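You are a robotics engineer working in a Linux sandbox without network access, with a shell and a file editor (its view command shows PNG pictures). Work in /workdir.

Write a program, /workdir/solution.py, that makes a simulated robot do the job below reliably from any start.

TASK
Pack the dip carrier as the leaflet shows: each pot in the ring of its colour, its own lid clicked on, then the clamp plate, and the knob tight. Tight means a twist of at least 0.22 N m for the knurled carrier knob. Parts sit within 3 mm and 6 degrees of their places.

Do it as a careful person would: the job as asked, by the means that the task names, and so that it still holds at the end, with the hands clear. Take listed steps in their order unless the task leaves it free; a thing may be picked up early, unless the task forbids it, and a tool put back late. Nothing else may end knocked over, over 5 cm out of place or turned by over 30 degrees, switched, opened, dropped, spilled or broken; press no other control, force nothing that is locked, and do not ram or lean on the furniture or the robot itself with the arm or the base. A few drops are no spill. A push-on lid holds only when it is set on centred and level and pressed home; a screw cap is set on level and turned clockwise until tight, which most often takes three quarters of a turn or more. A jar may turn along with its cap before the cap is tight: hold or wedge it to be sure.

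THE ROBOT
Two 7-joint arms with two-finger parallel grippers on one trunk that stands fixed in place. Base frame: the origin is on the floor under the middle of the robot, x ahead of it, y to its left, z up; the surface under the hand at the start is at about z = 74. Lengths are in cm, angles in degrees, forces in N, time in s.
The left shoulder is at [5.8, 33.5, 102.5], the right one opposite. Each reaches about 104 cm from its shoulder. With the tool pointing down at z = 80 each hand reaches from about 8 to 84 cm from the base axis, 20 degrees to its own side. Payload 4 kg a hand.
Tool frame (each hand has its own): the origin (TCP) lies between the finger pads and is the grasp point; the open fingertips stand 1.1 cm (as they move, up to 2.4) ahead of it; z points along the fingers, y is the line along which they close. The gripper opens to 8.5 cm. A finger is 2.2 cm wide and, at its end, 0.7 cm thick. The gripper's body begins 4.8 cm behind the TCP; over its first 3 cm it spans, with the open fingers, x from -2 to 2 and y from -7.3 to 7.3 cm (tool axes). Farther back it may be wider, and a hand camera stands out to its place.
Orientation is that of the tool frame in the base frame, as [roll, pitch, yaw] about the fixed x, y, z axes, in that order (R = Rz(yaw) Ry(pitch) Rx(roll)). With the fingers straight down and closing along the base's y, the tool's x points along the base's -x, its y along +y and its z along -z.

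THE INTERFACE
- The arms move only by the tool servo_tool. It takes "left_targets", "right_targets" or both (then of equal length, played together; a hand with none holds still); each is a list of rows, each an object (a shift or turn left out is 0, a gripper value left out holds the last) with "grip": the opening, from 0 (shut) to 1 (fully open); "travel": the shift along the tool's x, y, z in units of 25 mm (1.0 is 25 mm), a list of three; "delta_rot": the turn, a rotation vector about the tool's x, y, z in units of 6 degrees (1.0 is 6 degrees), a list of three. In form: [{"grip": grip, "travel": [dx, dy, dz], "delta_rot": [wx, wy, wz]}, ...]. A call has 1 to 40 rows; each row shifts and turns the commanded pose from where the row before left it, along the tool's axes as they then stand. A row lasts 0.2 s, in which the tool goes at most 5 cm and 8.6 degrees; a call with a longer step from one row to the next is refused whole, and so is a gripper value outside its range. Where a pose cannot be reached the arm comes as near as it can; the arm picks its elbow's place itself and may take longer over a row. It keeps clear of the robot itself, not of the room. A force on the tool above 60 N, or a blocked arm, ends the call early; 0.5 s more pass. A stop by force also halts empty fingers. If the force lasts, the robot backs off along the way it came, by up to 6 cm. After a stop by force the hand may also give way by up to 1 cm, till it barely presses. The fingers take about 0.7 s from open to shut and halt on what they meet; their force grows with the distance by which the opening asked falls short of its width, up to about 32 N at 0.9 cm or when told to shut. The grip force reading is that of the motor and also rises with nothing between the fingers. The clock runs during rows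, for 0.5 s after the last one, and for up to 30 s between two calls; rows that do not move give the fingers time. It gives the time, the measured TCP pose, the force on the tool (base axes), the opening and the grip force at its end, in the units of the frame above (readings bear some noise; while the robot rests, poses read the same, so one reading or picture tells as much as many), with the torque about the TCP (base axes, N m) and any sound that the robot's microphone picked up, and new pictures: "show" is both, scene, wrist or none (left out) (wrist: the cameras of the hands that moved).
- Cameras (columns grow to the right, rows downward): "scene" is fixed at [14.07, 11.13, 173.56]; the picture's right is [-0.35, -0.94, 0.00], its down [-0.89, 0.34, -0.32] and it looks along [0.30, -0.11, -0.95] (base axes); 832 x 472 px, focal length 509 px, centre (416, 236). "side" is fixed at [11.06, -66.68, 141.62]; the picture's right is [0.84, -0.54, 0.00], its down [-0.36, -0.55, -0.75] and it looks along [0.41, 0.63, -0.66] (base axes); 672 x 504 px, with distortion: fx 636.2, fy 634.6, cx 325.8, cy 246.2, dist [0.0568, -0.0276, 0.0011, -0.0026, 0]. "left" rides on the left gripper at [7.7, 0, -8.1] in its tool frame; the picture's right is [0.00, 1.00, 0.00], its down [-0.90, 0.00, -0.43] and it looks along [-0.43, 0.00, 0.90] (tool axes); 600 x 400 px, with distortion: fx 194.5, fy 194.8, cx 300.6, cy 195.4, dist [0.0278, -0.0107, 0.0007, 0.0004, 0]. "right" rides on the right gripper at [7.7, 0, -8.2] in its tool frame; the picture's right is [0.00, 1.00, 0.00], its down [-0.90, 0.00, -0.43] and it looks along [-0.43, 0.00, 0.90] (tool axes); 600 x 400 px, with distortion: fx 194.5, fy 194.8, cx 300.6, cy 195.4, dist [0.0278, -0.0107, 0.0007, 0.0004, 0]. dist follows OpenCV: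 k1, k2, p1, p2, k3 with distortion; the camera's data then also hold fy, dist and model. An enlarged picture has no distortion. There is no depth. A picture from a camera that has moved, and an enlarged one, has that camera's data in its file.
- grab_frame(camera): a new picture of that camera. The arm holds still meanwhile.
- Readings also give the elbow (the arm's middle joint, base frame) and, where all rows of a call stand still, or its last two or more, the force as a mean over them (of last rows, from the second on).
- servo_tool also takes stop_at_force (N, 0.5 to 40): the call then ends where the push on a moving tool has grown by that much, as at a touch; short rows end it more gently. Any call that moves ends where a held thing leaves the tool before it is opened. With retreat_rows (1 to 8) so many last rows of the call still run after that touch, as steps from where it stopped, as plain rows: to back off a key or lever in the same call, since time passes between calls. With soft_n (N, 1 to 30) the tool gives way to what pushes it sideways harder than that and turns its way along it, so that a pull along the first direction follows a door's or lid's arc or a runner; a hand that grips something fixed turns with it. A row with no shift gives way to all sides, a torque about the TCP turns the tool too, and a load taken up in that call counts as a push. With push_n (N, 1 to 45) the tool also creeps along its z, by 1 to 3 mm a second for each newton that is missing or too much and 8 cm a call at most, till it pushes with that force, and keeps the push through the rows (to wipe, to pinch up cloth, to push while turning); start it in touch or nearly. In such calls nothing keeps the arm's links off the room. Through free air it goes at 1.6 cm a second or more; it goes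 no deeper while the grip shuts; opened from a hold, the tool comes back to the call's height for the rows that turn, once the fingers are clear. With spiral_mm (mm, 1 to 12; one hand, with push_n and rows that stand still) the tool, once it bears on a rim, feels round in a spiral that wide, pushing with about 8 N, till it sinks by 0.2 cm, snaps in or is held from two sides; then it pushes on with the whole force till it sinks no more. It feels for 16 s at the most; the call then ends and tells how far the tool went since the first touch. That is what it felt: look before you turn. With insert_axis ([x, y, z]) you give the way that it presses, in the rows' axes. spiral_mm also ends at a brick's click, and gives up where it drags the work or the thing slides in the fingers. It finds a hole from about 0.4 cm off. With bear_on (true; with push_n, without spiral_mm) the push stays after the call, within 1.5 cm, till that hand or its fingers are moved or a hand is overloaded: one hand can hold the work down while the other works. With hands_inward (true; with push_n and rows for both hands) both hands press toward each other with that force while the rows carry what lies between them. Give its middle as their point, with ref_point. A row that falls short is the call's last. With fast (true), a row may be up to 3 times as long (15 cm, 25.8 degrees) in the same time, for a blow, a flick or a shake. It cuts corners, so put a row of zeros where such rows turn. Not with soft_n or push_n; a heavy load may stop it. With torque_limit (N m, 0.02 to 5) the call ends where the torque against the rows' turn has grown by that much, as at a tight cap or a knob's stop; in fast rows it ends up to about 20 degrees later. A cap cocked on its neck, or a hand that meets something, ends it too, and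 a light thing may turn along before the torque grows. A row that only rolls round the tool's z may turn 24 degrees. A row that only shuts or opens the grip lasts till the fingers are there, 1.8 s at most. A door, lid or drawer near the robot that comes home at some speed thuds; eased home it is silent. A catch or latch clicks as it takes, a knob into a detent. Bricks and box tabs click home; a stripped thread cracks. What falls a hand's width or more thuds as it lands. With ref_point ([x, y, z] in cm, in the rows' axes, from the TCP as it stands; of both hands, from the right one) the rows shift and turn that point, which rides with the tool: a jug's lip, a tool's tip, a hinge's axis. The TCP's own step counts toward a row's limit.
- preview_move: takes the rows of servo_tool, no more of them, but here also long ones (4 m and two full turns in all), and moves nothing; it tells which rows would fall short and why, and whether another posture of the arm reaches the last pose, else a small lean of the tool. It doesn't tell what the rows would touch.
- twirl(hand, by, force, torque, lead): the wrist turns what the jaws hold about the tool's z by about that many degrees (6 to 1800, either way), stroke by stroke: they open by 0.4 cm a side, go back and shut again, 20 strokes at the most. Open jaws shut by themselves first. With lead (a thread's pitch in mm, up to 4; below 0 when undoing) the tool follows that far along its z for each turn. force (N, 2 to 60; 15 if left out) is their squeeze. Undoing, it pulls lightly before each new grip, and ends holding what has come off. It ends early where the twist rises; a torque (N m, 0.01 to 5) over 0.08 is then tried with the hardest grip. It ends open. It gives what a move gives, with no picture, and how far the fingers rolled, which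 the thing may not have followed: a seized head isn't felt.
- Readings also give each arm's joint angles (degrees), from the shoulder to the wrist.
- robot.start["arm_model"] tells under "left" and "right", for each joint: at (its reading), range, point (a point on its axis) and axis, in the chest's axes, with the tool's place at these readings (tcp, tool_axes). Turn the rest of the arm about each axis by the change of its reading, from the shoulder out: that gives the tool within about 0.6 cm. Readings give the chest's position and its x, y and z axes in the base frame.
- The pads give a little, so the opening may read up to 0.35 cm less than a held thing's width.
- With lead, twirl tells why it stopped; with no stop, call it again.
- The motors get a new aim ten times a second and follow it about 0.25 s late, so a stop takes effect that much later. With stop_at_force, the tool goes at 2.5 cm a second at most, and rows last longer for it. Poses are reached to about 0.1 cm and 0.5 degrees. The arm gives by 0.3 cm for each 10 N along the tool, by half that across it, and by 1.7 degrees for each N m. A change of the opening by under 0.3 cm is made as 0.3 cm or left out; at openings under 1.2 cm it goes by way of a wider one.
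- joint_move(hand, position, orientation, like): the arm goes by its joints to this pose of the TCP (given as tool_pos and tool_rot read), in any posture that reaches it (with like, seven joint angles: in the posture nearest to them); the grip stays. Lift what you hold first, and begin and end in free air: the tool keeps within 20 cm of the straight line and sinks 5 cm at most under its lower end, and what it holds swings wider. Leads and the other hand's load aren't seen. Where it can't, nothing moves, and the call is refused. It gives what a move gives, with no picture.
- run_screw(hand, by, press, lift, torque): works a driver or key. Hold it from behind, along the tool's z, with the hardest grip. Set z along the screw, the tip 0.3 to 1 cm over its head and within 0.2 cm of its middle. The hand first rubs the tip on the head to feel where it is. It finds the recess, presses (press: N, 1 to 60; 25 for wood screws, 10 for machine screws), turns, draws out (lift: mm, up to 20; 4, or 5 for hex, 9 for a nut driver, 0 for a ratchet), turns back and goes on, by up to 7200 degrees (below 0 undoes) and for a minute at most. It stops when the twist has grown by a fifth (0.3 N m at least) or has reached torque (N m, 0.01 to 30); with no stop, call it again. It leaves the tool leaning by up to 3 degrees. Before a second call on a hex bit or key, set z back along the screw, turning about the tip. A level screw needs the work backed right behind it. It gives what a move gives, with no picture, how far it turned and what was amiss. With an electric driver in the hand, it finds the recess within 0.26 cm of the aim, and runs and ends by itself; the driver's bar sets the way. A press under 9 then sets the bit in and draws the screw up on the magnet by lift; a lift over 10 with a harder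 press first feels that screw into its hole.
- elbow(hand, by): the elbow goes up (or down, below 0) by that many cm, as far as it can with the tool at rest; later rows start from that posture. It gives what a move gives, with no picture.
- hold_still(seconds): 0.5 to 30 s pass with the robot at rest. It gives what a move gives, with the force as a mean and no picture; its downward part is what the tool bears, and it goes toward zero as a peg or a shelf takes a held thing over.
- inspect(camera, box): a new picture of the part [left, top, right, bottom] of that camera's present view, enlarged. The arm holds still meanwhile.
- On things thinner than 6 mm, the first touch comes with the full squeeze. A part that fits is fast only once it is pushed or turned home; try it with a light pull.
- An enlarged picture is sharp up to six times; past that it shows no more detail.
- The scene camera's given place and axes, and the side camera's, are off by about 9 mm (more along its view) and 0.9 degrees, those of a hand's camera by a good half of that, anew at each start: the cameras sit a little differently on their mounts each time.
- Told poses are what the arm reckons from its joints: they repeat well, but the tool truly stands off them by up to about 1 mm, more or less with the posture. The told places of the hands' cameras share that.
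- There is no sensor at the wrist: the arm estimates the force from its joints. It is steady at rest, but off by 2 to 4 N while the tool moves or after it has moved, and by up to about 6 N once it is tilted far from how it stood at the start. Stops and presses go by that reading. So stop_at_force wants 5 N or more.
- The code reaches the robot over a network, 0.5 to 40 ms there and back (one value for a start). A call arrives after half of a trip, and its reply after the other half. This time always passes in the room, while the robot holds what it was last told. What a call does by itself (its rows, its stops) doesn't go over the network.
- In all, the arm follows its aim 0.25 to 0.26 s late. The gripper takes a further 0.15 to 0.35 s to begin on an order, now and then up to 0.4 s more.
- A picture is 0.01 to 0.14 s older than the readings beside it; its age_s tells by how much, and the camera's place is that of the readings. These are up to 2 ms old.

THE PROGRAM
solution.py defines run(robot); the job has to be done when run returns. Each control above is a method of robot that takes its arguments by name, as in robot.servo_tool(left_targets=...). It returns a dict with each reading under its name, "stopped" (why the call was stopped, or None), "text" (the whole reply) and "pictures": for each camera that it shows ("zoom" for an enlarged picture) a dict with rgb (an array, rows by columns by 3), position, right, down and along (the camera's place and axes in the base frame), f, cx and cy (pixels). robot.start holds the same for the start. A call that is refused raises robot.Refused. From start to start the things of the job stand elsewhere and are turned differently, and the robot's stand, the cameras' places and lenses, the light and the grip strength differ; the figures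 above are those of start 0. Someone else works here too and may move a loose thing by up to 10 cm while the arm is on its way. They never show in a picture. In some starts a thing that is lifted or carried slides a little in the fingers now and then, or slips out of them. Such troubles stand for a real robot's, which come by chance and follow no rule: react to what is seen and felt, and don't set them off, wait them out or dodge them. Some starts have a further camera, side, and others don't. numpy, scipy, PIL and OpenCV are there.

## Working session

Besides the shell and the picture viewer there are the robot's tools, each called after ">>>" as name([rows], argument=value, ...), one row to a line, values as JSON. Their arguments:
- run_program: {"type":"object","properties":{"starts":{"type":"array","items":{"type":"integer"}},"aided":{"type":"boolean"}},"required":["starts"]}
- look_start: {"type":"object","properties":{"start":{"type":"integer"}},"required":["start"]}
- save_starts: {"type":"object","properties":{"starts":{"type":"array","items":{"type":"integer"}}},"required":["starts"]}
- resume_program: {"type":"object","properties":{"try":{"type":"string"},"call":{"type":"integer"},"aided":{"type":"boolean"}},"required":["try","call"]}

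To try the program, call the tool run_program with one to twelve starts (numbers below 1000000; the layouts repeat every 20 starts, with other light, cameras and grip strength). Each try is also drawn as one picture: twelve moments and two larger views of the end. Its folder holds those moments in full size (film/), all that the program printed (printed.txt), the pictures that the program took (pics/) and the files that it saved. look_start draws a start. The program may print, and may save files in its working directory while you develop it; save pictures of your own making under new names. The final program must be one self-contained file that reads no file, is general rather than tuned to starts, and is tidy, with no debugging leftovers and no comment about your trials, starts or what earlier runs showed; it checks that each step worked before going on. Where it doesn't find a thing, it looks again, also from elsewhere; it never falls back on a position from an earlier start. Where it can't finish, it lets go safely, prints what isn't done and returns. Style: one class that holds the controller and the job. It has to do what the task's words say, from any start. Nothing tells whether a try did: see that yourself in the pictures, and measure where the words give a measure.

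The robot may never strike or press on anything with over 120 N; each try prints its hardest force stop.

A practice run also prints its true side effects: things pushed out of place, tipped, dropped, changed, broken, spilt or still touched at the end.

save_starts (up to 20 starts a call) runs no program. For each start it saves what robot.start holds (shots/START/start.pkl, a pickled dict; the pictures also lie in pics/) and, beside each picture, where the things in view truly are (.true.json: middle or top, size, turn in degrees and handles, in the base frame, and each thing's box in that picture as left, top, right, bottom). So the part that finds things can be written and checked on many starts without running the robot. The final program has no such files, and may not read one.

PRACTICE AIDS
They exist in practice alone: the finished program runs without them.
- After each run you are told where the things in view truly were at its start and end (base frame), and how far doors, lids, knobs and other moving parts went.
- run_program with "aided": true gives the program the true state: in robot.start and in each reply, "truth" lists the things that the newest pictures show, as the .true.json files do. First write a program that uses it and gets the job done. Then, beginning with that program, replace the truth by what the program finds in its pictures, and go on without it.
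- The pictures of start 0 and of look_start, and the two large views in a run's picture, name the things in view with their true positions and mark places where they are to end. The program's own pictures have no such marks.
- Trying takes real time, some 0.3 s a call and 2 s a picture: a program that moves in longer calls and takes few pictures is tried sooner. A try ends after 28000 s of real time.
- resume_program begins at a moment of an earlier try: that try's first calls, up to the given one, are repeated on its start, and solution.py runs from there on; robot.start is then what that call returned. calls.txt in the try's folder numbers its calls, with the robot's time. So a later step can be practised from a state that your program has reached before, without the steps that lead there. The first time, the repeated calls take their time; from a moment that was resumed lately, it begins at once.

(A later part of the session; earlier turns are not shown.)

```bash
cd /workdir && cat ctl.py
```

```text
# ---------------------------------------------------------------- arms and grippers

SIDES = {"right": -1, "left": 1}
SHOULDER, WRIST = np.array([5.8, 33.5, 102.5]), 31.0
ELBOW_UP = [-15, 10, 0, 105, 0, 65, 118]
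FULL_OPENING, SPARE, FINGER = 8.53, 1.4, 2.2
CAMERA = np.array([7.7, 0, -8.15])
CAMERA_AXES = np.array([[0, 1, 0], [-0.9, 0, -0.43], [-0.43, 0, 0.9]]).T
STILL = {"travel": [0, 0, 0]}
# For each kind: its width in the jaws, and how far under its top the fingertips take it.
GRIPS = {"pot": (4.7, 2.3), "lid": (5.5, 0.9), "plate": (2.6, 1.2), "knob": (3.4, 1.7)}
# For each kind: how far over its seat it first meets it, and how far over it it is let go.
ENTRIES = {"pot": (RING_HEIGHT, 0), "lid": (0.8, 0.1), "plate": (3.0, 0), "knob": (1.3, 0.75)}
KNOB_PITCH = 0.125
# Twists in N m: the knob has met the plate; it is tight; it will do if the fingers slip first.
FIRST_TORQUE, KNOB_TORQUE, LEAST_TORQUE = 0.1, 0.32, 0.26
# The middles of the parts of the table that are searched, in turn.
AREAS = [(44, -27), (44, 27), (31, -25), (54, -30), (31, 25), (54, 30), (38, -48), (38, 48), (31, 0), (54, 0)]
ATTEMPTS = 6


def attitude(yaw, axis=UP):
    """The tool's axes when it points down along axis; at yaw 0 its camera is toward the robot."""
    return swing(UP, axis) @ turn(UP * yaw) @ np.diag([-1.0, 1.0, -1.0])


def yaw_at(hand, pos, twist):
    """The yaw at a place with the wrist twisted so far; it can twist from 20 to 330 degrees."""
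    side = SIDES[hand]
    return np.degrees(np.arctan2(pos[1] - SHOULDER[1] * side, pos[0] - SHOULDER[0])) + side * twist


def yaw_of(hand, pos, rot):
    """A tool pose's yaw, counted within the wrist's range."""
    x = swing(-rot[:, 2], UP) @ rot[:, 0]
    least = yaw_at(hand, pos, 165) - 180
    return least + (np.degrees(np.arctan2(-x[1], -x[0])) - least) % 360


def stretch(hand, pos, rot):
    """The distance from shoulder to wrist; the elbow allows 24.5 to 73 cm."""
    return np.linalg.norm(pos - WRIST * rot[:, 2] - SHOULDER * [1, SIDES[hand], 1])


def planned_hold(kind, lean):
    """A part's place in the tool's frame, when the tool leans about the line along which it shuts."""
    width, depth = GRIPS[kind]
    rot = turn([0, 180 - lean, 0])
    return make_body(kind, UP * tip_reach(width) + rot[:, 2] * (depth - FINGER / 2 * abs(rot[0, 2])), rot)


def tool_pose(part, hold, yaw):
    """The tool's pose in which a part held in that way lies where this one does."""
    rot = attitude(yaw, part.rot[:, 2]) @ swing(hold.rot[:, 2], -UP)
    return part.pos - rot @ hold.pos, rot


def clearance(pos, rot, width, bodies):
    """The least gap between the gripper and the bodies."""
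    tip = tip_reach(width)
    sections = [(0, tip), (0.7, tip), (1.6, tip - 1), (1.9, tip - 2.5), (3.0, tip - 4.2), (3.3, -4.8), (0, -4.8)]
    points = [[x, side * (width / 2 + out), z] for out, z in sections for side in (-1, 1) for x in (-1.2, 0, 1.2)]
    points = pos + np.array(points + [CAMERA + [x, y, 2.5] for x in (-2.5, 2.5) for y in (-3, 0, 3)]) @ rot.T
    gaps = [9.0]
    for top, axis, radius, length in (c for body in bodies for c in cylinders(body)):
        if flat_distance(top, pos) < radius + 15:
            height = (points - top) @ axis
            out = np.linalg.norm(points - top - np.outer(height, axis), axis=1) - radius
            over = np.maximum(height, -length - height)
            gaps.append((np.hypot(out.clip(0), over.clip(0)) + np.maximum(out, over).clip(None, 0)).min())
    return min(gaps)


def label(name):
    return " ".join(word for word in name[::-1] if word)


class Packer:
    """Both arms' controller and the job. A step that goes wrong raises RuntimeError."""

    def __init__(self, robot):
        self.robot = robot
        self.state = dict(robot.start)
        self.sounds = ""
        self.hand = "right"
        self.aims, self.mounts, self.tints = {}, {}, {}
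        self.carrier, self.rings = None, None
        self.loose, self.packed, self.clicked = {}, [], []
        self.held, self.taken_at = None, None
        self.shunned = []

    # ------------------------------------------------------------ moving

    def call(self, control, **arguments):
        reply = getattr(self.robot, control)(**arguments)
        self.state.update(reply)
        self.sounds += str(reply.get("heard") or "")
        if reply.get("stopped") or control == "joint_move" or "push_n" in arguments:
            self.aims.pop(self.hand, None)
        return reply

    def reading(self, name):
        return self.state[f"{self.hand}_{name}"]

    def width(self):
        return self.reading("gripper_width")

    def pose(self):
        rot = Rotation.from_euler("xyz", self.reading("tool_rot"), degrees=True).as_matrix()
        return np.array(self.reading("tool_pos"), float), rot

    def aim(self):
        """The pose that the arm was last sent to if it got there, else the pose it has."""
        pos, rot = self.pose()
        aim = self.aims.get(self.hand)
        return aim if aim and np.linalg.norm(aim[0] - pos) < 0.2 and np.abs(aim[1] - rot).max() < 0.015 else (pos, rot)

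    def upright(self, pos, twist):
        return attitude(yaw_at(self.hand, pos, twist))

    def table(self):
        return self.carrier.pos[2] - BASE_HEIGHT if self.carrier else TABLE_Z

    def play(self, rows, **options):
        """Run the rows; gives why they were stopped, if they were."""
        for first in range(0, len(rows), 40):
            targets = {self.hand + "_targets": rows[first:first + 40]}
            stopped = self.call("servo_tool", **targets, **options).get("stopped")
            if stopped and self.held and "left the tool" in stopped:
                raise RuntimeError("it slipped out of the fingers")
            if stopped:
                return stopped
        return None

    def rows_to(self, places, end=None, pace=4.0):
        """Rows that lead through the places, while the tool turns evenly to the axes end."""
        pos, rot = self.aim()
        end = rot if end is None else end
        yaws = (yaw_of(self.hand, pos, rot), yaw_of(self.hand, places[-1], end))
        axes = (-rot[:, 2], -end[:, 2])
        places = np.vstack([pos, places])
        way = np.cumsum(np.r_[0, np.linalg.norm(np.diff(places, axis=0), axis=1) + 1e-6])
        count = int(max(way[-1] / pace, (abs(yaws[1] - yaws[0]) + angle(*axes)) / 7.5)) + 1
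        rows = []
        for s in np.arange(1, count + 1) / count:
            to_pos = np.array([np.interp(s * way[-1], way, column) for column in places.T])
            to_rot = attitude((1 - s) * yaws[0] + s * yaws[1], unit((1 - s) * axes[0] + s * axes[1]))
            rows.append({"travel": (rot.T @ (to_pos - pos) / 2.5).tolist(),
                         "delta_rot": (Rotation.from_matrix(rot.T @ to_rot).as_rotvec(degrees=True) / 6).tolist()})
            pos, rot = to_pos, to_rot
        self.aims[self.hand] = (pos, rot)
        return rows

    def move(self, pos, rot=None, via=(), pace=4.0, within=0.6):
        """Go to a pose through free air, correcting until the tool is within that distance."""
        rot = self.aim()[1] if rot is None else rot
        for places in ([*via, pos], [pos], [pos], [pos]):
            stopped = self.play(self.rows_to(places, rot, pace) + [STILL] * 2)
            if stopped:
                raise RuntimeError(stopped)
            reached, axes = self.pose()
            miss = np.linalg.norm(reached - pos) + 3 * Rotation.from_matrix(axes.T @ rot).magnitude()
            if miss < within:
                return
            self.aims.pop(self.hand)
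        if miss > 0.8:
            raise RuntimeError("the arm can't reach its place")

    def feel(self, pos, force=8, pace=0.3):
        """Go to a place until something is touched; gives the way that is left."""
        way = unit(pos - self.pose()[0])
        self.play(self.rows_to([pos], pace=pace), stop_at_force=force)
        return float((pos - self.pose()[0]) @ way)

    def push(self, force, seconds=1.0, **options):
        self.play([STILL] * int(seconds * 5), push_n=force, **options)

    def grip(self, width):
        self.play([{"grip": float(np.clip(width / FULL_OPENING, 0, 1))}])

    def rise(self, z):
        """Draw the tool back along itself, then up to that height."""
        pos, rot = self.pose()
        if pos[2] < z - 0.6:
            clear = pos - rot[:, 2] * min((z - pos[2]) / -rot[2, 2], 5)
            self.move(np.r_[clear[:2], z], via=[clear], pace=2.0, within=2)

    def travel(self, pos, rot, within=0.6):
        """Take the empty hand to a pose, over all that stands on the table."""
        cruise = self.table() + 14
        self.rise(cruise)
        if pos[2] < cruise - 1:
            self.move(np.r_[pos[:2], cruise], rot, within=2)
        self.move(pos, rot, within=within)

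    def park(self):
        """Take the hand out to its side, and its elbow up if the arm is wound round."""
        place = np.array([38, 42 * SIDES[self.hand], self.table() + 26])
        rot = self.upright(place, 60)
        if np.linalg.norm(self.pose()[0] - place) > 2:
            self.travel(place, rot, within=8)
        if np.abs(np.subtract(self.reading("joint angles"), ELBOW_UP)).max() > 100:
            self.call("joint_move", hand=self.hand, position=place.tolist(), like=ELBOW_UP,
                      orientation=Rotation.from_matrix(rot).as_euler("xyz", degrees=True).tolist())

    def use(self, hand):
        """Make this the working hand, with the other out of its way."""
        self.hand = "left" if hand == "right" else "right"
        self.park()
        self.hand = hand

    # ------------------------------------------------------------ looking

    def look(self, target, radius):
        """An enlarged picture of a ball about the target."""
        pos, rot = self.pose()
        local = (target - pos - rot @ CAMERA) @ rot @ CAMERA_AXES
        middle = np.array([300, 195]) + 194.5 * local[:2] / local[2]
        half = min(194.5 * radius * np.linalg.norm(local) / local[2] ** 2, 199) * np.array([1.5, 1])
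        corner = np.clip(middle - half, 0, [600, 400] - 2 * half)
        reply = self.call("inspect", camera=self.hand, box=[int(v) for v in np.r_[corner, corner + 2 * half]])
        return make_view(reply["pictures"]["zoom"], self.mounts.get(self.hand, np.zeros(6)), (pos, rot), self.width())

    def look_down(self, target, height, radius, twist=40, back=2.5):
        """Look at the target from that height, the tool drawn back from over it."""
        rot = self.upright(target, twist)
        self.travel(target + UP * height - rot[:, 0] * back, rot, within=8)
        return self.look(target, radius)

    def find_carrier(self):
        """Find the carrier and its rings' colours anew; what lies on it has gone along with it."""
        z = self.table() + BASE_HEIGHT
        kinds = sorted({name[0] for name in self.packed})
        self.rise(z + 12)
        self.grip(FULL_OPENING)
        for x, y, twist in [(47, 0, 40), (42, 8, 80), (52, -8, 120), (54, 10, 40), (38, -10, 80)]:
            seen = spot_carrier(self.look_down(np.array([x, y, z]), 24, 24, twist), z, kinds)
            if seen.score < 0.35:
                continue
            seen = make_body("carrier", np.r_[seen.pos[:2], z], swing(seen.rot[:, 2], UP) @ seen.rot)
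            views = [self.look_down(seen.pos, height, 11.5, twist, back)
                     for twist, height, back in [(25, 13, 1.5), (70, 20, -3), (115, 13.5, 2), (190, 13, 1.5)]]
            if self.hand not in self.mounts:
                result = calibrate(seen, views)
                result = result and calibrate(self.touch_post(result[1]), views)
                if not result:
                    continue
                self.mounts[self.hand], seen = result
                views = [remount(view, result[0]) for view in views]
            seen = fit(seen, views, (1, 1, 0, 0, 0, 3), 0.5, load_of(seen, kinds))
            if seen.score > 0.4:
                for part in self.loose.values():
                    if flat_distance(part.pos, self.carrier.pos) < BASE_RADIUS:
                        part.pos = part.pos + seen.pos - self.carrier.pos
                self.carrier = seen
                self.rings, tints = ring_tints(seen, views)
                self.tints.setdefault(self.hand, tints)
                return
        raise RuntimeError("the carrier wasn't found")

    def touch_post(self, carrier):
        """The carrier at its true height, felt with the fingertips on the top of its post."""
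        offset = UP * (POST_HEIGHT + tip_reach(0))
        self.grip(0)
        self.move(carrier.pos + offset + UP * 2, self.upright(carrier.pos, 115), within=0.2)
        if self.feel(carrier.pos + offset - UP * 1.5, force=6, pace=0.2) < 0.2:
            raise RuntimeError("the carrier's post wasn't felt")
        self.push(6)
        z = (self.pose()[0] - offset)[2]
        self.rise(z + 13)
        self.grip(FULL_OPENING)
        return moved(carrier, np.r_[carrier.pos[:2], z])

    def fixed(self):
        return [self.carrier] + [self.seat(name) for name in self.packed]

    def around(self, name):
        """All that stands on the table, but for that part."""
        return self.fixed() + [body for other, body in self.loose.items() if other != name]

    def survey(self, centre, wanted):
        """Look over the table round the centre and note its parts; seek the wanted one on the carrier too."""
        self.use("left" if centre[1] > 0 else "right")
        self.rise(self.table() + 14)
        self.grip(FULL_OPENING)
        spots = [[np.clip(centre[0] + x, 24, 56), centre[1] + y * SIDES[self.hand], self.table() + 2]
                 for x, y in [(8, -7), (-8, -7), (-8, 7), (8, 7)]]
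        views = [self.look_down(np.array(spot), 21, 21, twist) for spot, twist in zip(spots, (30, 45, 30, 45))]
        kinds = sorted({name[0] for name in STEPS if name not in self.packed})
        self.note(spot_parts(views, centre, 27, self.table() + BOARD / 2, kinds, self.fixed()), views)
        for height in (0.6, 2.0, 3.2, 4.4, 6.0):
            if wanted not in self.loose and flat_distance(centre, self.carrier.pos) < 16:
                found = spot_parts(views, self.carrier.pos, 16, self.carrier.pos[2] + height, wanted[:1], self.fixed())
                self.note([body for body in found if body.score > 0.5], views)

    def note(self, bodies, views):
        """Name the bodies by their colours; a plain sight of a part outdoes what was known."""
        for body in sorted(bodies, key=lambda b: b.score):
            body.colour = colour_of(body, views, self.tints[self.hand])
            name = (body.kind, body.colour)
            least = min(self.loose[name].score, 0.55) if name in self.loose else 0
            if name in STEPS and name not in self.packed and body.score > least:
                self.loose = {n: b for n, b in self.loose.items() if flat_distance(b.pos, body.pos) > 2}
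                self.loose[name] = body

    def search(self, names, first=()):
< truncated lines 309-334 >
...t, hold, yaw)
            camera, reach = pos + rot @ CAMERA, stretch(hand, pos, rot)
            cost = (8 * max(1.3 - clearance(pos, rot, GRIPS[part.kind][0] + SPARE, bodies), 0)
                    + abs(twist - 80) / 100 + 8 * abs(rot[2, 1]) + 0.5 * max(pos[2] + 6 - camera[2], 0)
                    + 0.5 * max(20 - camera[0], camera[0] - self.carrier.pos[0] - 17, 0)
                    + 0.5 * max(28 - reach, reach - 68, 0) + 8 * max(26 - reach, reach - 70.5, 0)
                    + sum(4 for h, p, r in self.shunned
                          if h == hand and flat_distance(p, pos) < 2 and np.abs(r - rot).max() < 0.35))
            options.append((cost, yaw))
        return min(options)

    def plan(self, name):
        """The hand, hold and yaw that suit both where the part lies and its seat."""
        part, best = self.loose[name], (np.inf,)
        options = [(bool(lean) + abs(lean) / (4 * GRIPS[part.kind][1]) + 0.3 * max(-SIDES[hand] * part.pos[1], 0), hand, lean)
                   for hand in SIDES for lean in range(-28, 29, 4)]
        for extra, hand, lean in sorted(options):
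            if extra < best[0]:
                hold = planned_hold(part.kind, lean)
                cost, yaw = self.best_yaw(hand, part, hold)
                if extra + cost < best[0]:
                    cost += extra + self.best_yaw(hand, self.seat(name), hold)[0]
                    best = (cost, hand, hold, yaw) if cost < best[0] else best
        return best[1:]

    def approach(self, name):
        """Bring the open fingers just over a part; gives it as seen from there, and the pose to take it in."""
        last = []
        for _ in range(3):
            self.search([name], last)
            if name not in self.loose:
                raise RuntimeError("it wasn't found")
            part = self.loose[name]
            width, depth = GRIPS[part.kind]
            hand, hold, yaw = self.plan(name)
            self.use(hand)
            pos, rot = tool_pose(part, hold, yaw)
            self.shunned.append((hand, pos, rot))
            self.travel(pos - rot[:, 2] * 11 - rot[:, 0], rot, within=2)
            self.grip(width + SPARE)
            views = [self.look(part.pos, 10)]
            seen = self.refit(name, views, 0.9)
            if seen:
                pos, rot = tool_pose(seen, hold, yaw)
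                self.move(pos - rot[:, 2] * 6.5, rot)
                if self.feel(pos - rot[:, 2] * (depth + 1.1), force=10, pace=0.5) > 0.8:
                    raise RuntimeError("the fingers didn't get down to it")
                self.play([STILL])
                views.append(self.look(seen.pos - seen.rot[:, 2], 7 if part.kind == "plate" else 4.5))
                seen = self.refit(name, views, 0.4)
                if seen:
                    return seen, tool_pose(seen, hold, yaw)
            last = [self.loose.pop(name).pos]
        raise RuntimeError("it wasn't seen well enough to take it")

    def pick(self, name):
        part, (pos, rot) = self.approach(name)
        width, depth = GRIPS[part.kind]
        self.move(pos - rot[:, 2] * (depth + 0.5), rot, pace=1.0, within=0.2)
        if self.feel(pos, force=10) > 0.4:
            raise RuntimeError("the fingers met something on their way down")
        self.grip(0)
        if abs(self.width() - width) > 0.4:
            self.grip(width + SPARE)
            raise RuntimeError("the fingers didn't get hold of it")
        self.shunned.pop()
        self.taken_at = self.pose()
        self.hold(part)

    def hold(self, part):
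        """Note where the part is in the tool's frame."""
        pos, rot = self.pose()
        self.held = moved(part, rot.T @ (part.pos - pos), rot.T @ part.rot)

    def in_hand(self):
        pos, rot = self.pose()
        return moved(self.held, pos + rot @ self.held.pos, rot @ self.held.rot)

    def let_go(self):
        part = self.in_hand()
        self.loose[part.kind, part.colour] = part
        self.held = None
        self.grip(GRIPS[part.kind][0] + SPARE)

    # ------------------------------------------------------------ setting down

    def seat(self, name):
        """A part as it is to sit on the carrier."""
        kind, colour = name
        ring = RINGS[self.rings[COLOURS.index(colour)]] if colour else np.zeros(3)
        return make_body(kind, self.carrier.pos + self.carrier.rot @ ring + UP * SEATS[kind], colour=colour)

    def carry(self, goal, end):
        """Lift the held part upright and carry it till the TCP is over the goal: above the pots, round the post."""
        (pos, rot), part, centre = self.pose(), self.in_hand(), self.carrier.pos
        a, b = (complex(*(p - centre)[:2]) for p in (pos, goal))
        s = np.linspace(0, 1, 25)
        way = a + s * (b - a)
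        nearest = min(abs(a), abs(b))
        round_post = part.colour and nearest > RING_CIRCLE - 2
        if round_post and np.abs(way).min() < min(nearest, BASE_RADIUS) - 0.3:
            way = (abs(a) + s * (abs(b) - abs(a))) * np.exp(1j * (np.angle(a) + s * np.angle(b / a)))
        top = (SEATS["lid"] if round_post else POST_HEIGHT) + 1.4 - SOLIDS[part.kind][-1][2]
        way = centre + np.column_stack([way.real, way.imag, 0 * s + top - (end @ self.held.pos)[2]])
        if tilt_of(part) > 4:
            self.move(pos + UP * 2.2, swing(part.rot[:, 2], UP) @ rot, pace=0.5, within=1.5)
        self.move(np.r_[pos[:2], max(way[0, 2], self.pose()[0][2])], pace=1.0)
        self.move(way[-1], end, via=way[1:-1], pace=2.0)

    def sight(self):
        """Measure the held part and the carrier in one picture."""
        part = self.in_hand()
        view = self.look((part.pos + self.carrier.pos + UP * 2) / 2, 11)
        seen = fit(part, [view], (0.4, 0.06, 0.5, 1.5, 8, 0), 0.8, frame=self.pose()[1])
        if seen.score < 0.45:
            raise RuntimeError("it wasn't seen in the fingers")
        rot = self.pose()[1]
        self.hold(moved(seen, rot=swing(seen.rot[:, 2], -rot[:, 2]) @ seen.rot)
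                  if angle(seen.rot[:, 2], -rot[:, 2]) < 1.5 else seen)
        mark, *cover = self.fixed()[-1:] if part.kind == "knob" else self.fixed()
        found = fit(mark, [view], (0.5, 0.5, 0, 0, 0, 2 if mark is self.carrier else 0), 0.5, [seen] + cover)
        if found.score < 0.4:
            raise RuntimeError("the carrier isn't where it was")
        self.carrier = moved(self.carrier, self.carrier.pos + found.pos - mark.pos,
                             found.rot @ mark.rot.T @ self.carrier.rot)

    def set_on(self, name):
        """Carry the held part to its seat, lower it into place and let go."""
        kind = name[0]
        entry, rest = ENTRIES[kind]
        yaw = self.best_yaw(self.hand, self.seat(name), self.held)[1]
        pos, rot = tool_pose(self.seat(name), self.held, yaw)
        self.shunned.append((self.hand, pos, rot))
        self.carry(pos - attitude(yaw)[:, 0] * (6.0 if kind == "plate" else 0), rot)
        self.sight()
        pos, rot = tool_pose(self.seat(name), self.held, yaw)
        self.move(pos + UP * (entry + 0.5), rot, via=[np.r_[pos[:2], self.pose()[0][2]]], pace=1.0, within=0.15)
        self.sounds = ""
        past = -0.12 if kind == "lid" else 0.25
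        short = self.feel(pos + UP * (rest - past), force=7, pace=0.15) - past
        if short > 0.25:
            on_rim = short > entry - rest - 0.5
            self.push(9, 2.0, **({"spiral_mm": 3, "insert_axis": (-rot[2]).tolist()} if on_rim else {}))
            short = self.pose()[0][2] - pos[2] - rest
        if short > (entry - 1 if kind == "plate" else 0.5):
            raise RuntimeError("it didn't go into its place")
        self.let_go()

    def put_back(self):
        """Set what the fingers still hold down where it was taken, and let go."""
        if self.held and abs(self.width() - GRIPS[self.held.kind][0]) < 0.5:
            pos, rot = self.taken_at
            level = swing(rot @ self.held.rot[:, 2], UP) @ rot
            self.carry(pos, level)
            self.move(pos + UP * 2.2, pace=1.0)
            self.move(pos + UP * 1.4, rot, pace=0.5)
            self.feel(pos - UP * 0.5, force=6, pace=0.2)
        if self.held:
            self.let_go()

    def on_seat(self, name, play):
        """Look whether a part lies level on its seat, and at most that much too high."""
        seat = self.seat(name)
        if name not in self.loose or flat_distance(self.loose[name].pos, seat.pos) > 1:
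            return False
        radius = 7 if seat.kind == "plate" else 5.5
        cover = [body for body in self.around(name) if body.pos[2] > seat.pos[2] - 0.2]
        self.rise(seat.pos[2] + 8)
        for twist in (None, 60, 150, 240):
            if twist is None and np.linalg.norm(self.pose()[0] - seat.pos) > 10:
                continue
            view = self.look_down(seat.pos - UP, 10, radius, twist, 0) if twist else self.look(seat.pos - UP, radius)
            seen = fit(moved(seat, seat.pos + UP * (play - 0.3)), [view], (0.5, 0.5, 0.5, 5, 5, 0), 0.6, cover)
            if seen.score > 0.45:
                self.loose[name] = seen
                if flat_distance(seen.pos, seat.pos) < 0.3 and -0.4 < seen.pos[2] - seat.pos[2] < play and tilt_of(seen) < 4:
                    return True
        return False

    # ------------------------------------------------------------ fastening

    def press(self, top, force):
        """Press on a spot with the shut fingertips; gives how much higher it was than thought."""
        pos = top + UP * tip_reach(0)
        if stretch(self.hand, pos, attitude(0)) > 70:
            self.use("left" if self.hand == "right" else "right")
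        if flat_distance(self.pose()[0], pos) > 3:
            self.travel(pos + UP * 6, self.upright(pos, 90))
        here, rot = self.aim()
        self.move(pos + UP * 1.5, swing(-rot[:, 2], UP) @ rot, via=[np.r_[here[:2], pos[2] + 1.5]], pace=1.5)
        self.grip(0)
        self.feel(pos - UP * 0.3, force=6, pace=0.2)
        self.push(force, 2.0)
        high = self.pose()[0][2] - pos[2]
        self.rise(pos[2] + 4)
        self.grip(FULL_OPENING)
        return high

    def click(self, name):
        """Press a lid home, until it is heard to snap."""
        for force in (30, 42):
            high = self.press(self.seat(name).pos, force)
            if "snap" in self.sounds and high < 0.35:
                self.clicked.append(name)
                return
        raise RuntimeError("it didn't click on")

    def stroke(self, span):
        """Turn the knob clockwise and let go; gives the twist that it then bore.

        The torque reading shifts with each move of the arm, but not when only the jaws open.
        """
        width = GRIPS["knob"][0]
        pos = self.seat(("knob", None)).pos + UP * (tip_reach(width) - GRIPS["knob"][1])
        middle = yaw_at(self.hand, pos, 175)
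        self.move(pos + UP * KNOB_PITCH * span / 360, attitude(middle + span / 2), pace=1.0, within=0.25)
        self.grip(0)
        if abs(self.width() - width) > 0.4:
            raise RuntimeError("the fingers didn't get hold of it")
        self.play(self.rows_to([pos], attitude(middle - span / 2 + 12)), torque_limit=KNOB_TORQUE)
        self.play(self.rows_to([pos], turn(UP * -12) @ self.aim()[1]) + [STILL] * 2)
        held = self.reading("moment")[2]
        self.grip(width + SPARE)
        return held - self.reading("moment")[2]

    def tighten(self):
        """Screw the knob down in long strokes, then in short ones until it bears the torque."""
        top = self.seat(("knob", None)).pos
        if self.pose()[0][2] > top[2] + 4:
            self.travel(top + UP * 5, self.upright(top, 175))
            self.grip(GRIPS["knob"][0] + SPARE)
        self.sounds = ""
        most, long_ones, short_ones = 0.0, 0, 0
        while most < (KNOB_TORQUE if short_ones < 10 else LEAST_TORQUE):
            if long_ones > 16 or short_ones > 24:
                raise RuntimeError("it didn't get tight")
            pops, running = self.sounds.count("pop"), most < FIRST_TORQUE
            most = max(most, self.stroke(216 if running else 42))
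            long_ones, short_ones = long_ones + running, short_ones + (not running)
            if self.sounds.count("pop") > pops:
                most = FIRST_TORQUE
        self.press_lids_again()

    def lids_fast(self):
        """A lid may pop under the plate as that is screwed down; it then snaps shut again."""
        return self.sounds.rfind("pop") <= self.sounds.rfind("snap")

    def press_lids_again(self):
        for colour in COLOURS:
            if not self.lids_fast():
                top = self.seat(("lid", colour)).pos
                self.press(top + 0.6 * unit((top - self.carrier.pos) * [1, 1, 0]), 30)
        if not self.lids_fast():
            raise RuntimeError("a lid has come loose under the plate")

    # ------------------------------------------------------------ the job

    def get_ready(self):
        """Measure each hand's camera on the carrier, and look for all parts."""
        for hand in SIDES:
            if hand not in self.tints:
                self.hand = hand
                self.park()
        for hand in SIDES:
            if hand not in self.tints:
                self.use(hand)
                self.find_carrier()
        if not self.loose:
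            self.search([name for name in STEPS if name not in self.packed])

    def pack(self, name):
        """One attempt at a step; a part that an earlier one left on its seat isn't taken up again."""
        kind = name[0]
        if (kind == "lid" and name not in self.clicked) or not self.on_seat(name, ENTRIES[kind][1] + 0.3):
            self.pick(name)
            self.set_on(name)
            if kind == "lid":
                self.click(name)
        if kind == "knob":
            self.tighten()
        if not self.on_seat(name, 0.3):
            raise RuntimeError("it doesn't sit in its place")
        self.packed.append(name)
        del self.loose[name]

    def attempt(self, what, *actions):
        """Do the actions in turn; gives whether all of them worked."""
        try:
            for action in actions:
                action()
        except (RuntimeError, self.robot.Refused) as trouble:
            print(f"{what}: {trouble}")
            self.aims.clear()
            return False
        return True

    def run(self):
        for name in STEPS:
            self.shunned = []
            if not any(self.attempt(label(name), *([self.put_back, self.find_carrier] if count else []),
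                                    self.get_ready, lambda: self.pack(name)) for count in range(ATTEMPTS)):
                break
        self.attempt("letting go", self.put_back)
        for self.hand in (self.hand, *SIDES):
            self.attempt("parking", self.park)
        left = [label(name) for name in STEPS if name not in self.packed]
        print("not done: " + ", ".join(left) if left else "the carrier is packed")


def run(robot):
    Packer(robot).run()
```

```bash
cd /workdir && cat dbg.py mk.sh ed.py lg.sh pv.py; cat c2.py
```

```text
# ================================================================ practice wrapper
import pickle, time, traceback
np.set_printoptions(precision=2, suppress=True, linewidth=200)
LOG = open('log.txt', 'w', buffering=1)
def log(*a): print(*a, file=LOG)
def show(b): return 'None' if b is None else f'{b.colour or ""} {b.kind} {b.pos} t{tilt_of(b):.1f} s{b.score:.2f}'
DBG = Record(twists=[], n=0, calls=0, depth=0, quiet=0)
_fit = fit
def fit(body, views, *a, **k):
    r = _fit(body, views, *a, **k)
    if not DBG.quiet: log('      fit', show(r), 'd', r.pos - body.pos, 'pics', [v.n for v in views])
    return r
def _quiet(f):
    def g(*a, **k):
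        DBG.quiet += 1
        try: r = f(*a, **k)
        finally: DBG.quiet -= 1
        if f.__name__ == 'spot_parts':
            for b in r: log('      spot', show(b))
        if f.__name__ == 'calibrate' and r: log('      cal', r[0], r[1].pos)
        return r
    return g
spot_parts = _quiet(spot_parts); calibrate = _quiet(calibrate)
class Spy:
    def __init__(s, robot): s.r = robot; s.start = robot.start; s.Refused = robot.Refused; s.p = None
    def __getattr__(s, name):
        def f(**k):
            r = getattr(s.r, name)(**k); DBG.calls += 1
            if name == 'inspect': s.pic = r['pictures']['zoom']; return r
            h = s.p.hand; rows = k.get(h + '_targets', [])
            log(f'    #{DBG.calls} {name[:5]} {h[0]} n{len(rows)}', {a: b for a, b in k.items() if 'targets' not in a and a != 'hand'} or '', 'g%.2f' % rows[0]['grip'] if rows and 'grip' in rows[0] else '',
                't', r.get('time_s'), r.get(h + '_tool_pos'), r.get(h + '_tool_rot'), 'F', r.get(h + '_force'), 'Mz', r.get(h + '_moment', [0] * 3)[2], 'w', r.get(h + '_gripper_width'), 'J', np.round(r.get(h + '_joint angles', [0] * 7)).astype(int).tolist(),
                ('e', np.array(r[h + '_tool_pos']) - s.p.aims[h][0])[1] if h in s.p.aims else '', (r.get('stopped') or '')[:70], {a: b for a, b in r.items() if not a.startswith(('left', 'right', 'chest', 'stopped')) and a not in ('text', 'pictures', 'time_s', 'stopped', 'truth')} or '')
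            return r
        return f
def _trace(name):
    f = getattr(Packer, name)
    def g(self, *a, **k):
        log(f'> {name}', *[x for x in a if isinstance(x, (str, tuple))], f'(after call {DBG.calls})')
        if name == 'pack': pickle.dump({k: v for k, v in self.__dict__.items() if k not in ('robot', 'state')}, open(f'state{DBG.calls}.pkl', 'wb'))
        try: return f(self, *a, **k)
        except RuntimeError as e:
            log(f'!! {name}: {e}'); raise
    setattr(Packer, name, g)
for _n in 'find_carrier survey pack carry sight click tighten on_seat put_back press_lids_again'.split():
    if hasattr(Packer, _n): _trace(_n)
_plan = Packer.plan
def plan(self, name):
    t = time.process_time(); r = _plan(self, name); part = self.loose[name]; pos, rot = tool_pose(part, r[1], r[2])
    log(f'  PLAN {show(part)} {r[0]} lean {np.degrees(np.arcsin(r[1].rot[0, 2])):.0f} twist {(r[2] - yaw_at(r[0], part.pos, 0)) * SIDES[r[0]]:.0f} d {stretch(r[0], pos, rot):.1f} clear {clearance(pos, rot, GRIPS[part.kind][0] + SPARE, self.around(name)):.1f} cpu {time.process_time() - t:.1f}')
    return r
Packer.plan = plan
_stroke = Packer.stroke
def stroke(self, span):
    r = _stroke(self, span); log(f'  STROKE {span} {r:.2f} {self.sounds}'); DBG.twists.append(round(r, 2)); return r
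Packer.stroke = stroke
_look = Packer.look
def look(self, target, radius):
    v = _look(self, target, radius); DBG.n += 1; v.n = DBG.n
    p = dict(self.robot.pic); p['rgb'] = cv2.imencode('.png', p['rgb'])[1]
    p.update(tool=self.pose(), hand=self.hand, width=self.width(), mount=self.mounts.get(self.hand, np.zeros(6)))
    pickle.dump(p, open(f'v{DBG.n:03d}.pkl', 'wb')); log(f'    look {DBG.n}', v.rgb.shape, 'grain %.3f' % v.grain)
    return v
Packer.look = look
def run(robot):
    spy = Spy(robot); p = Packer(spy); spy.p = p; t = time.time()
    try: MAIN(p)
    except Exception: traceback.print_exc(file=LOG); print(traceback.format_exc()[-600:])
    print('twists', *[t for t in DBG.twists if t > .05], p.sounds, 'calls', DBG.calls, 'pics', DBG.n, 'sim', p.state['time_s'], 'real %.0f' % (time.time() - t))
def MAIN(p): p.run()
def resume(p, path):
    p.__dict__.update(pickle.load(open('/workdir/runs/' + path, 'rb'))); p.__dict__.setdefault('aims', {})
#!/bin/sh
cat vis.py ctl.py > sol.py
if [ "$1" = final ]; then cp sol.py solution.py; else cat sol.py dbg.py $1 > solution.py; fi
python3 -m py_compile solution.py
import re
class Ed:
    def __init__(s,f): s.f='/workdir/'+f; s.s=open(s.f).read()
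    def rep(s,a,b):
        assert s.s.count(a)==1,(a,s.s.count(a)); s.s=s.s.replace(a,b)
    def method(s,name,new):
        m=re.search(r'    def %s\(self.*?(?=\n    def |\n    # ---|\n\ndef )'%name,s.s,re.S)
        s.s=s.s[:m.start()]+(new.strip('\n')+'\n' if new else '')+s.s[m.end()+(0 if new else 1):]
    def save(s): open(s.f,'w').write(s.s)
#!/bin/sh
# compact log view: lg.sh run 'from' 'to' [J]
if [ -z "$4" ]; then K='s/ J \[[^]]*\]//'; else K='s/ F \[[^]]*\] Mz [-0-9.]*//'; fi
sed -n "/$2/,/$3/p" runs/$1/log.txt | sed -e "$K" -e "s/'stop_at_force'/saf/" -e 's/servo //' -e 's/stopped in row \([0-9]*\) ([a-z]* hand): the force.*/STOP\1/' -e 's/, /,/g' -e 's/^ *//' -e 's/  */ /g' | grep -v '^look' | cut -c1-170
import sys,pickle,cv2,numpy as np
from mont import mont
def loadv(d,n):
    p=pickle.load(open(f'{d}/v{n:03d}.pkl','rb')); p['rgb']=cv2.imdecode(p['rgb'],1); return p
def view(S,d,n):
    p=loadv(d,n); return S.make_view(p,p['mount'],p['tool'],p['width'])
if __name__=='__main__':
    d=sys.argv[1]; ims=[]
    for n in sys.argv[2:]:
        im=loadv(d,int(n))['rgb'][...,::-1]; im=(255*(im/255.)**.7).astype(np.uint8).copy(); cv2.putText(im,n,(4,20),0,.7,(0,255,255),2); ims.append(im)
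    mont(ims,'v/s.png',min(3,len(ims)),600,400)
import pickle,numpy as np,sol as S,collections
D=pickle.load(open('col.pkl','rb')); np.set_printoptions(precision=2,suppress=True,linewidth=200)
W=np.exp(2j*np.pi*np.arange(3)/3)
def hue(sh,t): b=sh/t[0]; return b@W/b.sum(-1)
print(np.abs([hue(x,D[0]['tints']) for x in D[0]['tints']]),np.angle([hue(x,D[0]['tints']) for x in D[0]['tints']],deg=True))
res=collections.defaultdict(list)
for r in D:
    t=r['tints']; x=np.vstack(r['per'][0])+2
    if not len(x): continue
    h=hue(np.median(x/x.sum(1,keepdims=True),0),t)
    m=np.array([np.abs(h-hue(c,t)*np.linspace(.62,1.8,20)).min() for c in t]); i=S.COLOURS.index(r['c'])
    o=m.copy(); o[i]=9
    res[r['k'],r['c'],len(r['ns'])==4].append((o.min()-m[i],S.COLOURS[o.argmin()],r['run'],m[i]))
for k in sorted(res):
    a=sorted(res[k]); print(k,len(a),'margin %.3f %s %s'%a[0][:3],'med %.3f'%a[len(a)//2][0],'maxmiss %.3f'%max(x[3] for x in a))
```

```bash
cd /workdir && sed -n 300,340p ctl.py; ls runs; ./lg.sh 016_start9 "> pack ('plate'" "> put_back" | head -50
```

```text
        for body in sorted(bodies, key=lambda b: b.score):
            body.colour = colour_of(body, views, self.tints[self.hand])
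            name = (body.kind, body.colour)
            least = min(self.loose[name].score, 0.55) if name in self.loose else 0
            if name in STEPS and name not in self.packed and body.score > least:
                self.loose = {n: b for n, b in self.loose.items() if flat_distance(b.pos, body.pos) > 2}
                self.loose[name] = body

    def search(self, names, first=()):
        """Survey more and more of the table, until these parts are known."""
        for centre in [*first, *AREAS]:
            missing = [name for name in names if name not in self.loose]
            if missing:
                self.survey(centre, missing[0])

    def refit(self, name, views, reach):
        """A loose part as these views show it; None if the last of them doesn't."""
        part, others = self.loose[name], self.around(name)
        seen = fit(part, views, (1, 1, 0.4, 5, 5, 0), reach, others)
        if support(seen, views[-1:], others) < 0.5 or colour_of(seen, views, self.tints[self.hand]) != part.colour:
            return None
        if tilt_of(seen) < 3.5:
            seen = fit(moved(seen, rot=np.eye(3)), views, (1, 1, 0.4, 0, 0, 0), 0.15, others)
        self.loose[name] = seen
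        return seen

    # ------------------------------------------------------------ picking up

    def best_yaw(self, hand, part, hold):
        """The cost and yaw of the best tool pose at a part: within reach, and with room for the fingers."""
        bodies = self.around((part.kind, part.colour))
        options = []
        for twist in range(30, 301, 6):
            yaw = yaw_at(hand, part.pos, twist)
            pos, rot = tool_pose(part, hold, yaw)
            camera, reach = pos + rot @ CAMERA, stretch(hand, pos, rot)
            cost = (8 * max(1.3 - clearance(pos, rot, GRIPS[part.kind][0] + SPARE, bodies), 0)
                    + abs(twist - 80) / 100 + 8 * abs(rot[2, 1]) + 0.5 * max(pos[2] + 6 - camera[2], 0)
                    + 0.5 * max(20 - camera[0], camera[0] - self.carrier.pos[0] - 17, 0)
                    + 0.5 * max(28 - reach, reach - 68, 0) + 8 * max(26 - reach, reach - 70.5, 0)
                    + sum(4 for h, p, r in self.shunned
002_start0
003_start0
004_start0
005_start0
006_start0
007_start1
007_start13
007_start14
007_start17
007_start7
007_start9
008_start0
009_start0
010_start0
011_start0
012_start0
013_start0
014_start0
015_start1
015_start2
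015_start3
015_start4
015_start5
015_start6
016_start12
016_start14
016_start17
016_start3
016_start6
016_start8
016_start9
> pack ('plate',None) (after call 283)
> on_seat ('plate',None) (after call 283)
PLAN plate [ 51.63 -23.69 76.51] t0.6 s0.76 right lean 0 twist 78 d 47.6 clear 3.7 cpu 0.0
#284 l n16 t 457.8 [37.86,41.94,100.06] [179.9,0.3,-105.0] F [-1.6,-1.4,-0.5] Mz -0.15 w 8.51 [-0.14 -0.06 0.17] 
#285 r n9 t 460.1 [52.13,-24.59,88.7] [-179.6,-0.3,114.3] F [-1.0,-0.3,0.9] Mz 0.11 w 8.51 [-0.04 0.01 0.01] 
#286 r n1 g0.47 t 461.5 [52.13,-24.61,88.68] [-179.6,-0.3,114.3] F [-1.4,0.2,0.8] Mz 0.13 w 4.0 [-0.04 -0.01 -0.01] 
fit plate [ 51.57 -23.69 76.45] t0.3 s0.86 d [-0.05 0. -0.06] pics [59]
fit plate [ 51.57 -23.69 76.46] t0.0 s0.86 d [-0.01 -0.01 0.01] pics [59]
#288 r n4 t 462.9 [51.59,-23.63,84.12] [179.9,0.2,114.4] F [-0.8,-0.2,0.1] Mz 0.09 w 4.0 [ 0.02 0.06 -0.02] 
#289 r n9 {saf: 10} t 465.3 [51.63,-23.68,79.95] [179.9,0.2,114.4] F [-0.1,-0.1,0.0] Mz 0.03 w 4.0 [0.06 0.01 0.01] 
#290 r n1 t 466.0 [51.61,-23.67,79.93] [179.9,0.2,114.4] F [-0.2,0.0,0.0] Mz 0.04 w 4.0 [ 0.04 0.02 -0.01] 
fit plate [ 51.58 -23.68 76.45] t0.3 s0.85 d [ 0.01 0.01 -0.01] pics [59,60]
fit plate [ 51.57 -23.68 76.46] t0.0 s0.84 d [-0.01 -0.01 0.01] pics [59,60]
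#292 r n3 t 467.3 [51.53,-23.69,79.28] [179.9,0.2,114.4] F [0.8,0.8,1.7] Mz 0.22 w 4.0 [-0.04 -0.01 -0.06] 
#293 r n6 {saf: 10} t 469.0 [51.59,-23.61,77.66] [179.9,0.2,114.4] F [-0.2,0.2,0.3] Mz 0.07 w 4.0 [0.02 0.07 0.02] 
#294 r n1 g0.00 t 470.1 [51.56,-23.62,77.65] [179.9,0.2,114.4] F [-0.8,-0.4,0.2] Mz 0.1 w 2.6 [-0.01 0.06 0.01] 
> carry (after call 294)
#295 r n12 t 473.1 [51.48,-23.53,87.0] [179.9,0.2,114.4] F [1.2,0.7,-2.3] Mz -0.12 w 2.6 [-0.08 0.09 -0.08] 
#296 r n11 t 475.8 [51.77,-7.27,87.04] [179.9,0.3,143.6] F [-0.4,0.0,-1.5] Mz 0.01 w 2.6 [-0.07 0.12 -0.04] 
> sight (after call 296)
fit plate [51.88 -7.26 85.88] t0.1 s0.82 d [0.06 0.06 0.03] pics [61]
fit carrier [47.13 -3.9 75.49] t0.0 s0.64 d [ 0.07 -0.02 0. ] pics [61]
#298 r n9 t 478.3 [46.94,-3.87,86.09] [179.7,-0.1,143.6] F [0.6,-0.7,-1.0] Mz 0.03 w 2.6 [-0.08 0.04 -0.06] 
#299 r n26 {saf: 7} t 482.3 [46.95,-3.83,84.17] [179.7,-0.1,143.6] F [-0.2,-0.8,1.7] Mz 0.14 w 2.6 [-0.07 0.08 1.77] STOP17
#300 r n10 {'push_n': 9} t 484.9 [46.95,-3.82,84.17] [179.7,0.1,143.6] F [-1.9,-2.1,8.7] Mz 0.13 w 2.6 
#301 r n1 g0.47 t 486.4 [46.94,-3.84,84.17] [179.7,-0.1,143.6] F [0.0,-0.7,1.0] Mz 0.22 w 4.0 
> on_seat ('plate',None) (after call 301)
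#302 r n5 t 487.9 [46.95,-3.83,89.06] [179.7,-0.1,143.6] F [-0.6,-0.8,-1.5] Mz -0.09 w 4.0 [ 0.02 0.04 -0.43] 
fit plate [47.04 -3.83 82.98] t1.2 s0.87 d [-0.09 0.08 1.49] pics [62]
#304 r n4 t 489.4 [47.08,-3.89,90.52] [-179.7,0.0,155.8] F [-0.5,0.5,0.2] Mz -0.04 w 4.0 [-0.05 0.01 0.03] 
fit plate [47.03 -3.83 82.98] t1.2 s0.85 d [-0.1 0.08 1.49] pics [63]
#306 r n15 t 493.0 [47.1,-3.9,90.49] [-179.9,0.2,66.0] F [-0.1,-1.2,-0.5] Mz -0.01 w 4.0 [-0.03 0. 0. ] 
fit plate [47.09 -3.79 82.98] t1.2 s0.85 d [-0.04 0.12 1.5 ] pics [64]
#308 r n14 t 496.5 [47.11,-3.87,90.52] [-180.0,-0.1,-24.0] F [-0.6,0.3,0.2] Mz 0.02 w 4.0 [-0.02 0.03 0.03] 
fit plate [47.1 -3.85 82.99] t0.8 s0.89 d [-0.02 0.05 1.5 ] pics [65]
!! pack: it doesn't sit in its place
> put_back (after call 309)
```

```bash
cd /workdir && for r in 3 12 14 6 17; do echo == $r; ./lg.sh 016_start$r "> pack ('plate'" "> on_seat ('knob\|> put_back" | sed -n '/> sight/,$p' | head -16; done
```

```text
== 3
> sight (after call 424)
fit plate [47.76 -2.19 86.02] t0.2 s0.81 d [0.07 0.07 0.02] pics [101]
fit carrier [42.88 1.08 75.6 ] t0.0 s0.55 d [-0.05 -0.02 -0. ] pics [101]
#426 r n9 t 671.5 [42.6,1.09,86.29] [179.9,0.2,145.1] F [-0.1,0.3,0.7] Mz 0.1 w 2.6 [-0.13 0.01 -0. ] 
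#427 r n26 {saf: 7} t 675.7 [42.63,1.09,84.21] [179.9,0.3,145.1] F [-1.1,-1.2,2.6] Mz 0.06 w 2.6 [-0.1 0.01 1.67] STOP18
#428 r n10 {'push_n': 9} t 678.3 [42.63,1.1,84.21] [179.8,0.4,145.1] F [-2.1,-2.4,7.9] Mz 0.05 w 2.6 
#429 r n1 g0.47 t 679.8 [42.63,1.1,84.21] [179.9,0.3,145.1] F [-1.1,-0.8,2.2] Mz 0.04 w 4.0 
> on_seat ('plate',None) (after call 429)
#430 r n5 t 681.4 [42.54,1.1,89.35] [179.9,0.3,145.1] F [-0.8,0.7,-0.7] Mz 0.07 w 4.0 [-0.06 -0.01 -0.25] 
fit plate [42.78 1.13 83.02] t0.3 s0.87 d [-0.1 0.05 1.43] pics [102]
#432 r n5 t 683.0 [42.94,1.14,90.55] [179.8,-0.3,163.2] F [-0.4,-0.4,0.4] Mz -0.03 w 4.0 [ 0.06 0.06 -0.05] 
fit plate [42.78 1.12 83.01] t0.3 s0.87 d [-0.1 0.04 1.42] pics [103]
#434 r n14 t 686.4 [42.92,1.07,90.6] [-179.7,-0.3,73.5] F [0.1,0.1,1.2] Mz -0.05 w 4.0 [ 0.04 -0.01 0. ] 
fit plate [42.8 1.14 83.04] t0.2 s0.91 d [-0.08 0.06 1.45] pics [104]
#436 r n14 t 689.9 [42.91,1.15,90.6] [-180.0,0.1,-16.8] F [-0.4,0.4,0.6] Mz 0.0 w 4.0 [0.03 0.07 0. ] 
fit plate [42.76 1.14 83.04] t0.2 s0.86 d [-0.12 0.05 1.45] pics [105]
== 12
> sight (after call 293)
fit plate [46.35 -7.45 85.9 ] t0.3 s0.77 d [ 0.09 0.09 -0.01] pics [61]
fit carrier [41.46 -3.83 75.58] t0.0 s0.65 d [-0.02 -0.05 -0. ] pics [61]
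#295 r n9 t 484.9 [41.49,-3.99,86.23] [-180.0,0.0,142.2] F [-2.0,-0.1,-0.1] Mz -0.06 w 2.59 [ 0.02 -0.06 -0.05] 
#296 r n26 {saf: 7} t 489.1 [41.5,-4.0,84.25] [-180.0,0.0,142.2] F [-0.9,0.8,0.8] Mz 0.01 w 2.59 [ 0.03 -0.07 1.72] STOP19
#297 r n10 {'push_n': 9} t 491.6 [41.5,-3.99,84.25] [-180.0,0.0,142.3] F [-2.2,-0.9,8.8] Mz 0.03 w 2.59 
#298 r n1 g0.47 t 493.6 [41.49,-4.0,84.25] [-180.0,0.0,142.2] F [-0.8,1.2,0.1] Mz 0.0 w 4.0 
> on_seat ('plate',None) (after call 298)
#299 r n5 t 495.1 [41.5,-3.97,89.15] [-180.0,0.0,142.2] F [-0.9,-0.7,0.2] Mz -0.11 w 4.0 [ 0.01 0.03 -0.43] 
fit plate [41.51 -3.88 82.98] t0.8 s0.86 d [ 0.04 -0.05 1.41] pics [62]
#301 r n5 t 496.6 [41.45,-3.82,90.63] [-179.9,0.3,159.7] F [0.1,0.0,-0.1] Mz -0.19 w 4.0 [-0.01 0.01 0.05] 
fit plate [41.48 -3.89 83. ] t0.9 s0.90 d [ 0.01 -0.06 1.42] pics [63]
#303 r n15 t 500.2 [41.5,-3.83,90.6] [179.9,0.3,69.7] F [-0.5,-0.6,0.8] Mz 0.03 w 4.0 [0.04 0. 0.02] 
fit plate [41.55 -3.86 83.03] t0.9 s0.93 d [ 0.08 -0.03 1.46] pics [64]
#305 r n15 t 503.8 [41.44,-3.8,90.6] [-179.9,-0.1,-20.2] F [-0.8,-0.3,0.3] Mz -0.02 w 4.0 [-0.02 0.03 0.02] 
fit plate [41.55 -3.92 82.99] t1.1 s0.87 d [ 0.08 -0.09 1.41] pics [65]
== 14
> sight (after call 332)
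fit plate [58.71 1.82 85.92] t0.1 s0.81 d [-0.02 -0.05 0.01] pics [73]
fit carrier [54.21 5.59 75.56] t0.0 s0.58 d [-0. 0.03 -0. ] pics [73]
#334 r n9 t 526.1 [54.03,5.72,86.27] [179.9,0.0,141.1] F [0.0,-1.0,-0.4] Mz -0.35 w 2.6 [-0.1 0.03 0.01] 
#335 r n26 {saf: 7} t 530.4 [54.03,5.71,84.19] [179.9,0.0,141.1] F [-1.4,-0.5,1.7] Mz -0.27 w 2.6 [-0.1 0.02 1.68] STOP19
#336 r n10 {'push_n': 9} t 532.9 [54.03,5.72,84.18] [179.8,0.1,141.1] F [-3.4,-2.3,8.8] Mz -0.29 w 2.6 
#337 r n1 g0.47 t 534.9 [54.03,5.71,84.18] [179.9,0.0,141.1] F [-1.1,-0.5,1.2] Mz -0.29 w 4.0 
> on_seat ('plate',None) (after call 337)
#338 r n5 t 536.4 [53.99,5.7,89.12] [179.9,0.0,141.1] F [0.6,-0.8,-0.5] Mz -0.41 w 4.0 [-0.03 -0. -0.44] 
fit plate [54.1 5.65 82.99] t0.5 s0.85 d [-0.1 0.06 1.43] pics [74]
#340 r n5 t 537.9 [54.22,5.6,90.46] [-180.0,-0.1,158.9] F [-0.5,-0.9,0.3] Mz -0.49 w 4.0 [ 0.01 0.01 -0.1 ] 
fit plate [54.08 5.63 82.96] t0.6 s0.85 d [-0.12 0.04 1.4 ] pics [75]
#342 r n15 t 541.5 [54.29,5.58,90.49] [179.9,0.1,69.2] F [-0.7,-1.3,0.9] Mz -0.46 w 4.0 [ 0.08 -0.01 -0.07] 
fit plate [54.14 5.66 83. ] t0.4 s0.85 d [-0.07 0.06 1.44] pics [76]
#344 r n14 t 544.9 [54.29,5.58,90.52] [180.0,0.1,-21.0] F [-0.4,-0.9,0.0] Mz -0.18 w 4.0 [ 0.08 -0.01 -0.04] 
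fit plate [54.17 5.63 83.01] t0.1 s0.84 d [-0.04 0.04 1.46] pics [77]
== 6
> sight (after call 375)
fit plate [48.8 -8.62 85.78] t0.3 s0.85 d [-0.01 0. 0. ] pics [89]
fit carrier [45.79 -3.52 75.54] t0.0 s0.63 d [-0.02 -0.05 0. ] pics [89]
#377 r n9 t 589.1 [45.67,-3.57,85.95] [180.0,0.0,121.0] F [0.4,2.2,-1.5] Mz 0.04 w 2.55 [-0.17 -0.03 -0.15] 
#378 r n3 t 590.3 [45.86,-3.56,86.11] [-180.0,0.0,121.1] F [-0.6,2.3,-2.5] Mz 0.02 w 2.55 [ 0.02 -0.02 0.01] 
#379 r n26 {saf: 7} t 594.3 [45.9,-3.49,84.1] [-180.0,0.0,121.1] F [0.5,1.5,0.7] Mz 0.06 w 2.55 [0.06 0.05 1.75] STOP17
#380 r n10 {'push_n': 9} t 596.8 [45.9,-3.49,84.1] [179.9,0.0,121.1] F [-0.5,1.5,7.8] Mz 0.05 w 2.55 
#381 r n1 g0.47 t 598.5 [45.89,-3.5,84.14] [-180.0,0.1,121.1] F [0.0,1.8,0.3] Mz 0.06 w 3.99 
> on_seat ('plate',None) (after call 381)
#382 r n5 t 600.0 [45.86,-3.54,89.08] [-180.0,0.0,121.1] F [0.0,1.2,-2.7] Mz 0.04 w 3.99 [-0.03 -0.05 -0.46] 
fit plate [45.83 -3.5 81.67] t0.6 s0.88 d [0.04 0.03 0.14] pics [90]
> pack ('knob',None) (after call 383)
> on_seat ('knob',None) (after call 383)
== 17
> sight (after call 350)
fit plate [51.58 -8.63 85.95] t0.2 s0.82 d [-0.08 -0.02 0.01] pics [79]
fit carrier [47.75 -4.11 75.58] t0.0 s0.65 d [-0.05 -0.04 -0. ] pics [79]
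#352 r n9 t 551.7 [47.7,-4.16,86.33] [-180.0,-0.2,131.3] F [1.0,-0.8,-0.8] Mz 0.04 w 2.56 [-0.13 -0.06 0.04] 
#353 r n3 t 552.8 [47.83,-4.1,86.3] [180.0,0.1,130.9] F [-0.1,1.0,-1.6] Mz -0.07 w 2.56 [-0. -0. 0.01] 
#354 r n26 {saf: 7} t 558.5 [47.83,-4.1,82.79] [180.0,0.2,130.9] F [0.3,0.4,0.5] Mz -0.04 w 2.56 [-0. -0. 0.25] 
#355 r n1 g0.47 t 559.8 [47.82,-4.1,82.59] [180.0,0.2,130.9] F [0.9,-0.1,-1.0] Mz -0.13 w 4.0 [-0.01 -0. 0.05] 
> on_seat ('plate',None) (after call 355)
#356 r n6 t 561.5 [47.74,-4.1,89.67] [180.0,0.2,130.9] F [0.5,-0.4,-1.4] Mz -0.14 w 4.0 [-0.07 -0.01 0.09] 
fit plate [47.77 -4.07 81.58] t0.1 s0.89 d [0.02 0.03 0.01] pics [80]
> pack ('knob',None) (after call 357)
> on_seat ('knob',None) (after call 357)
```

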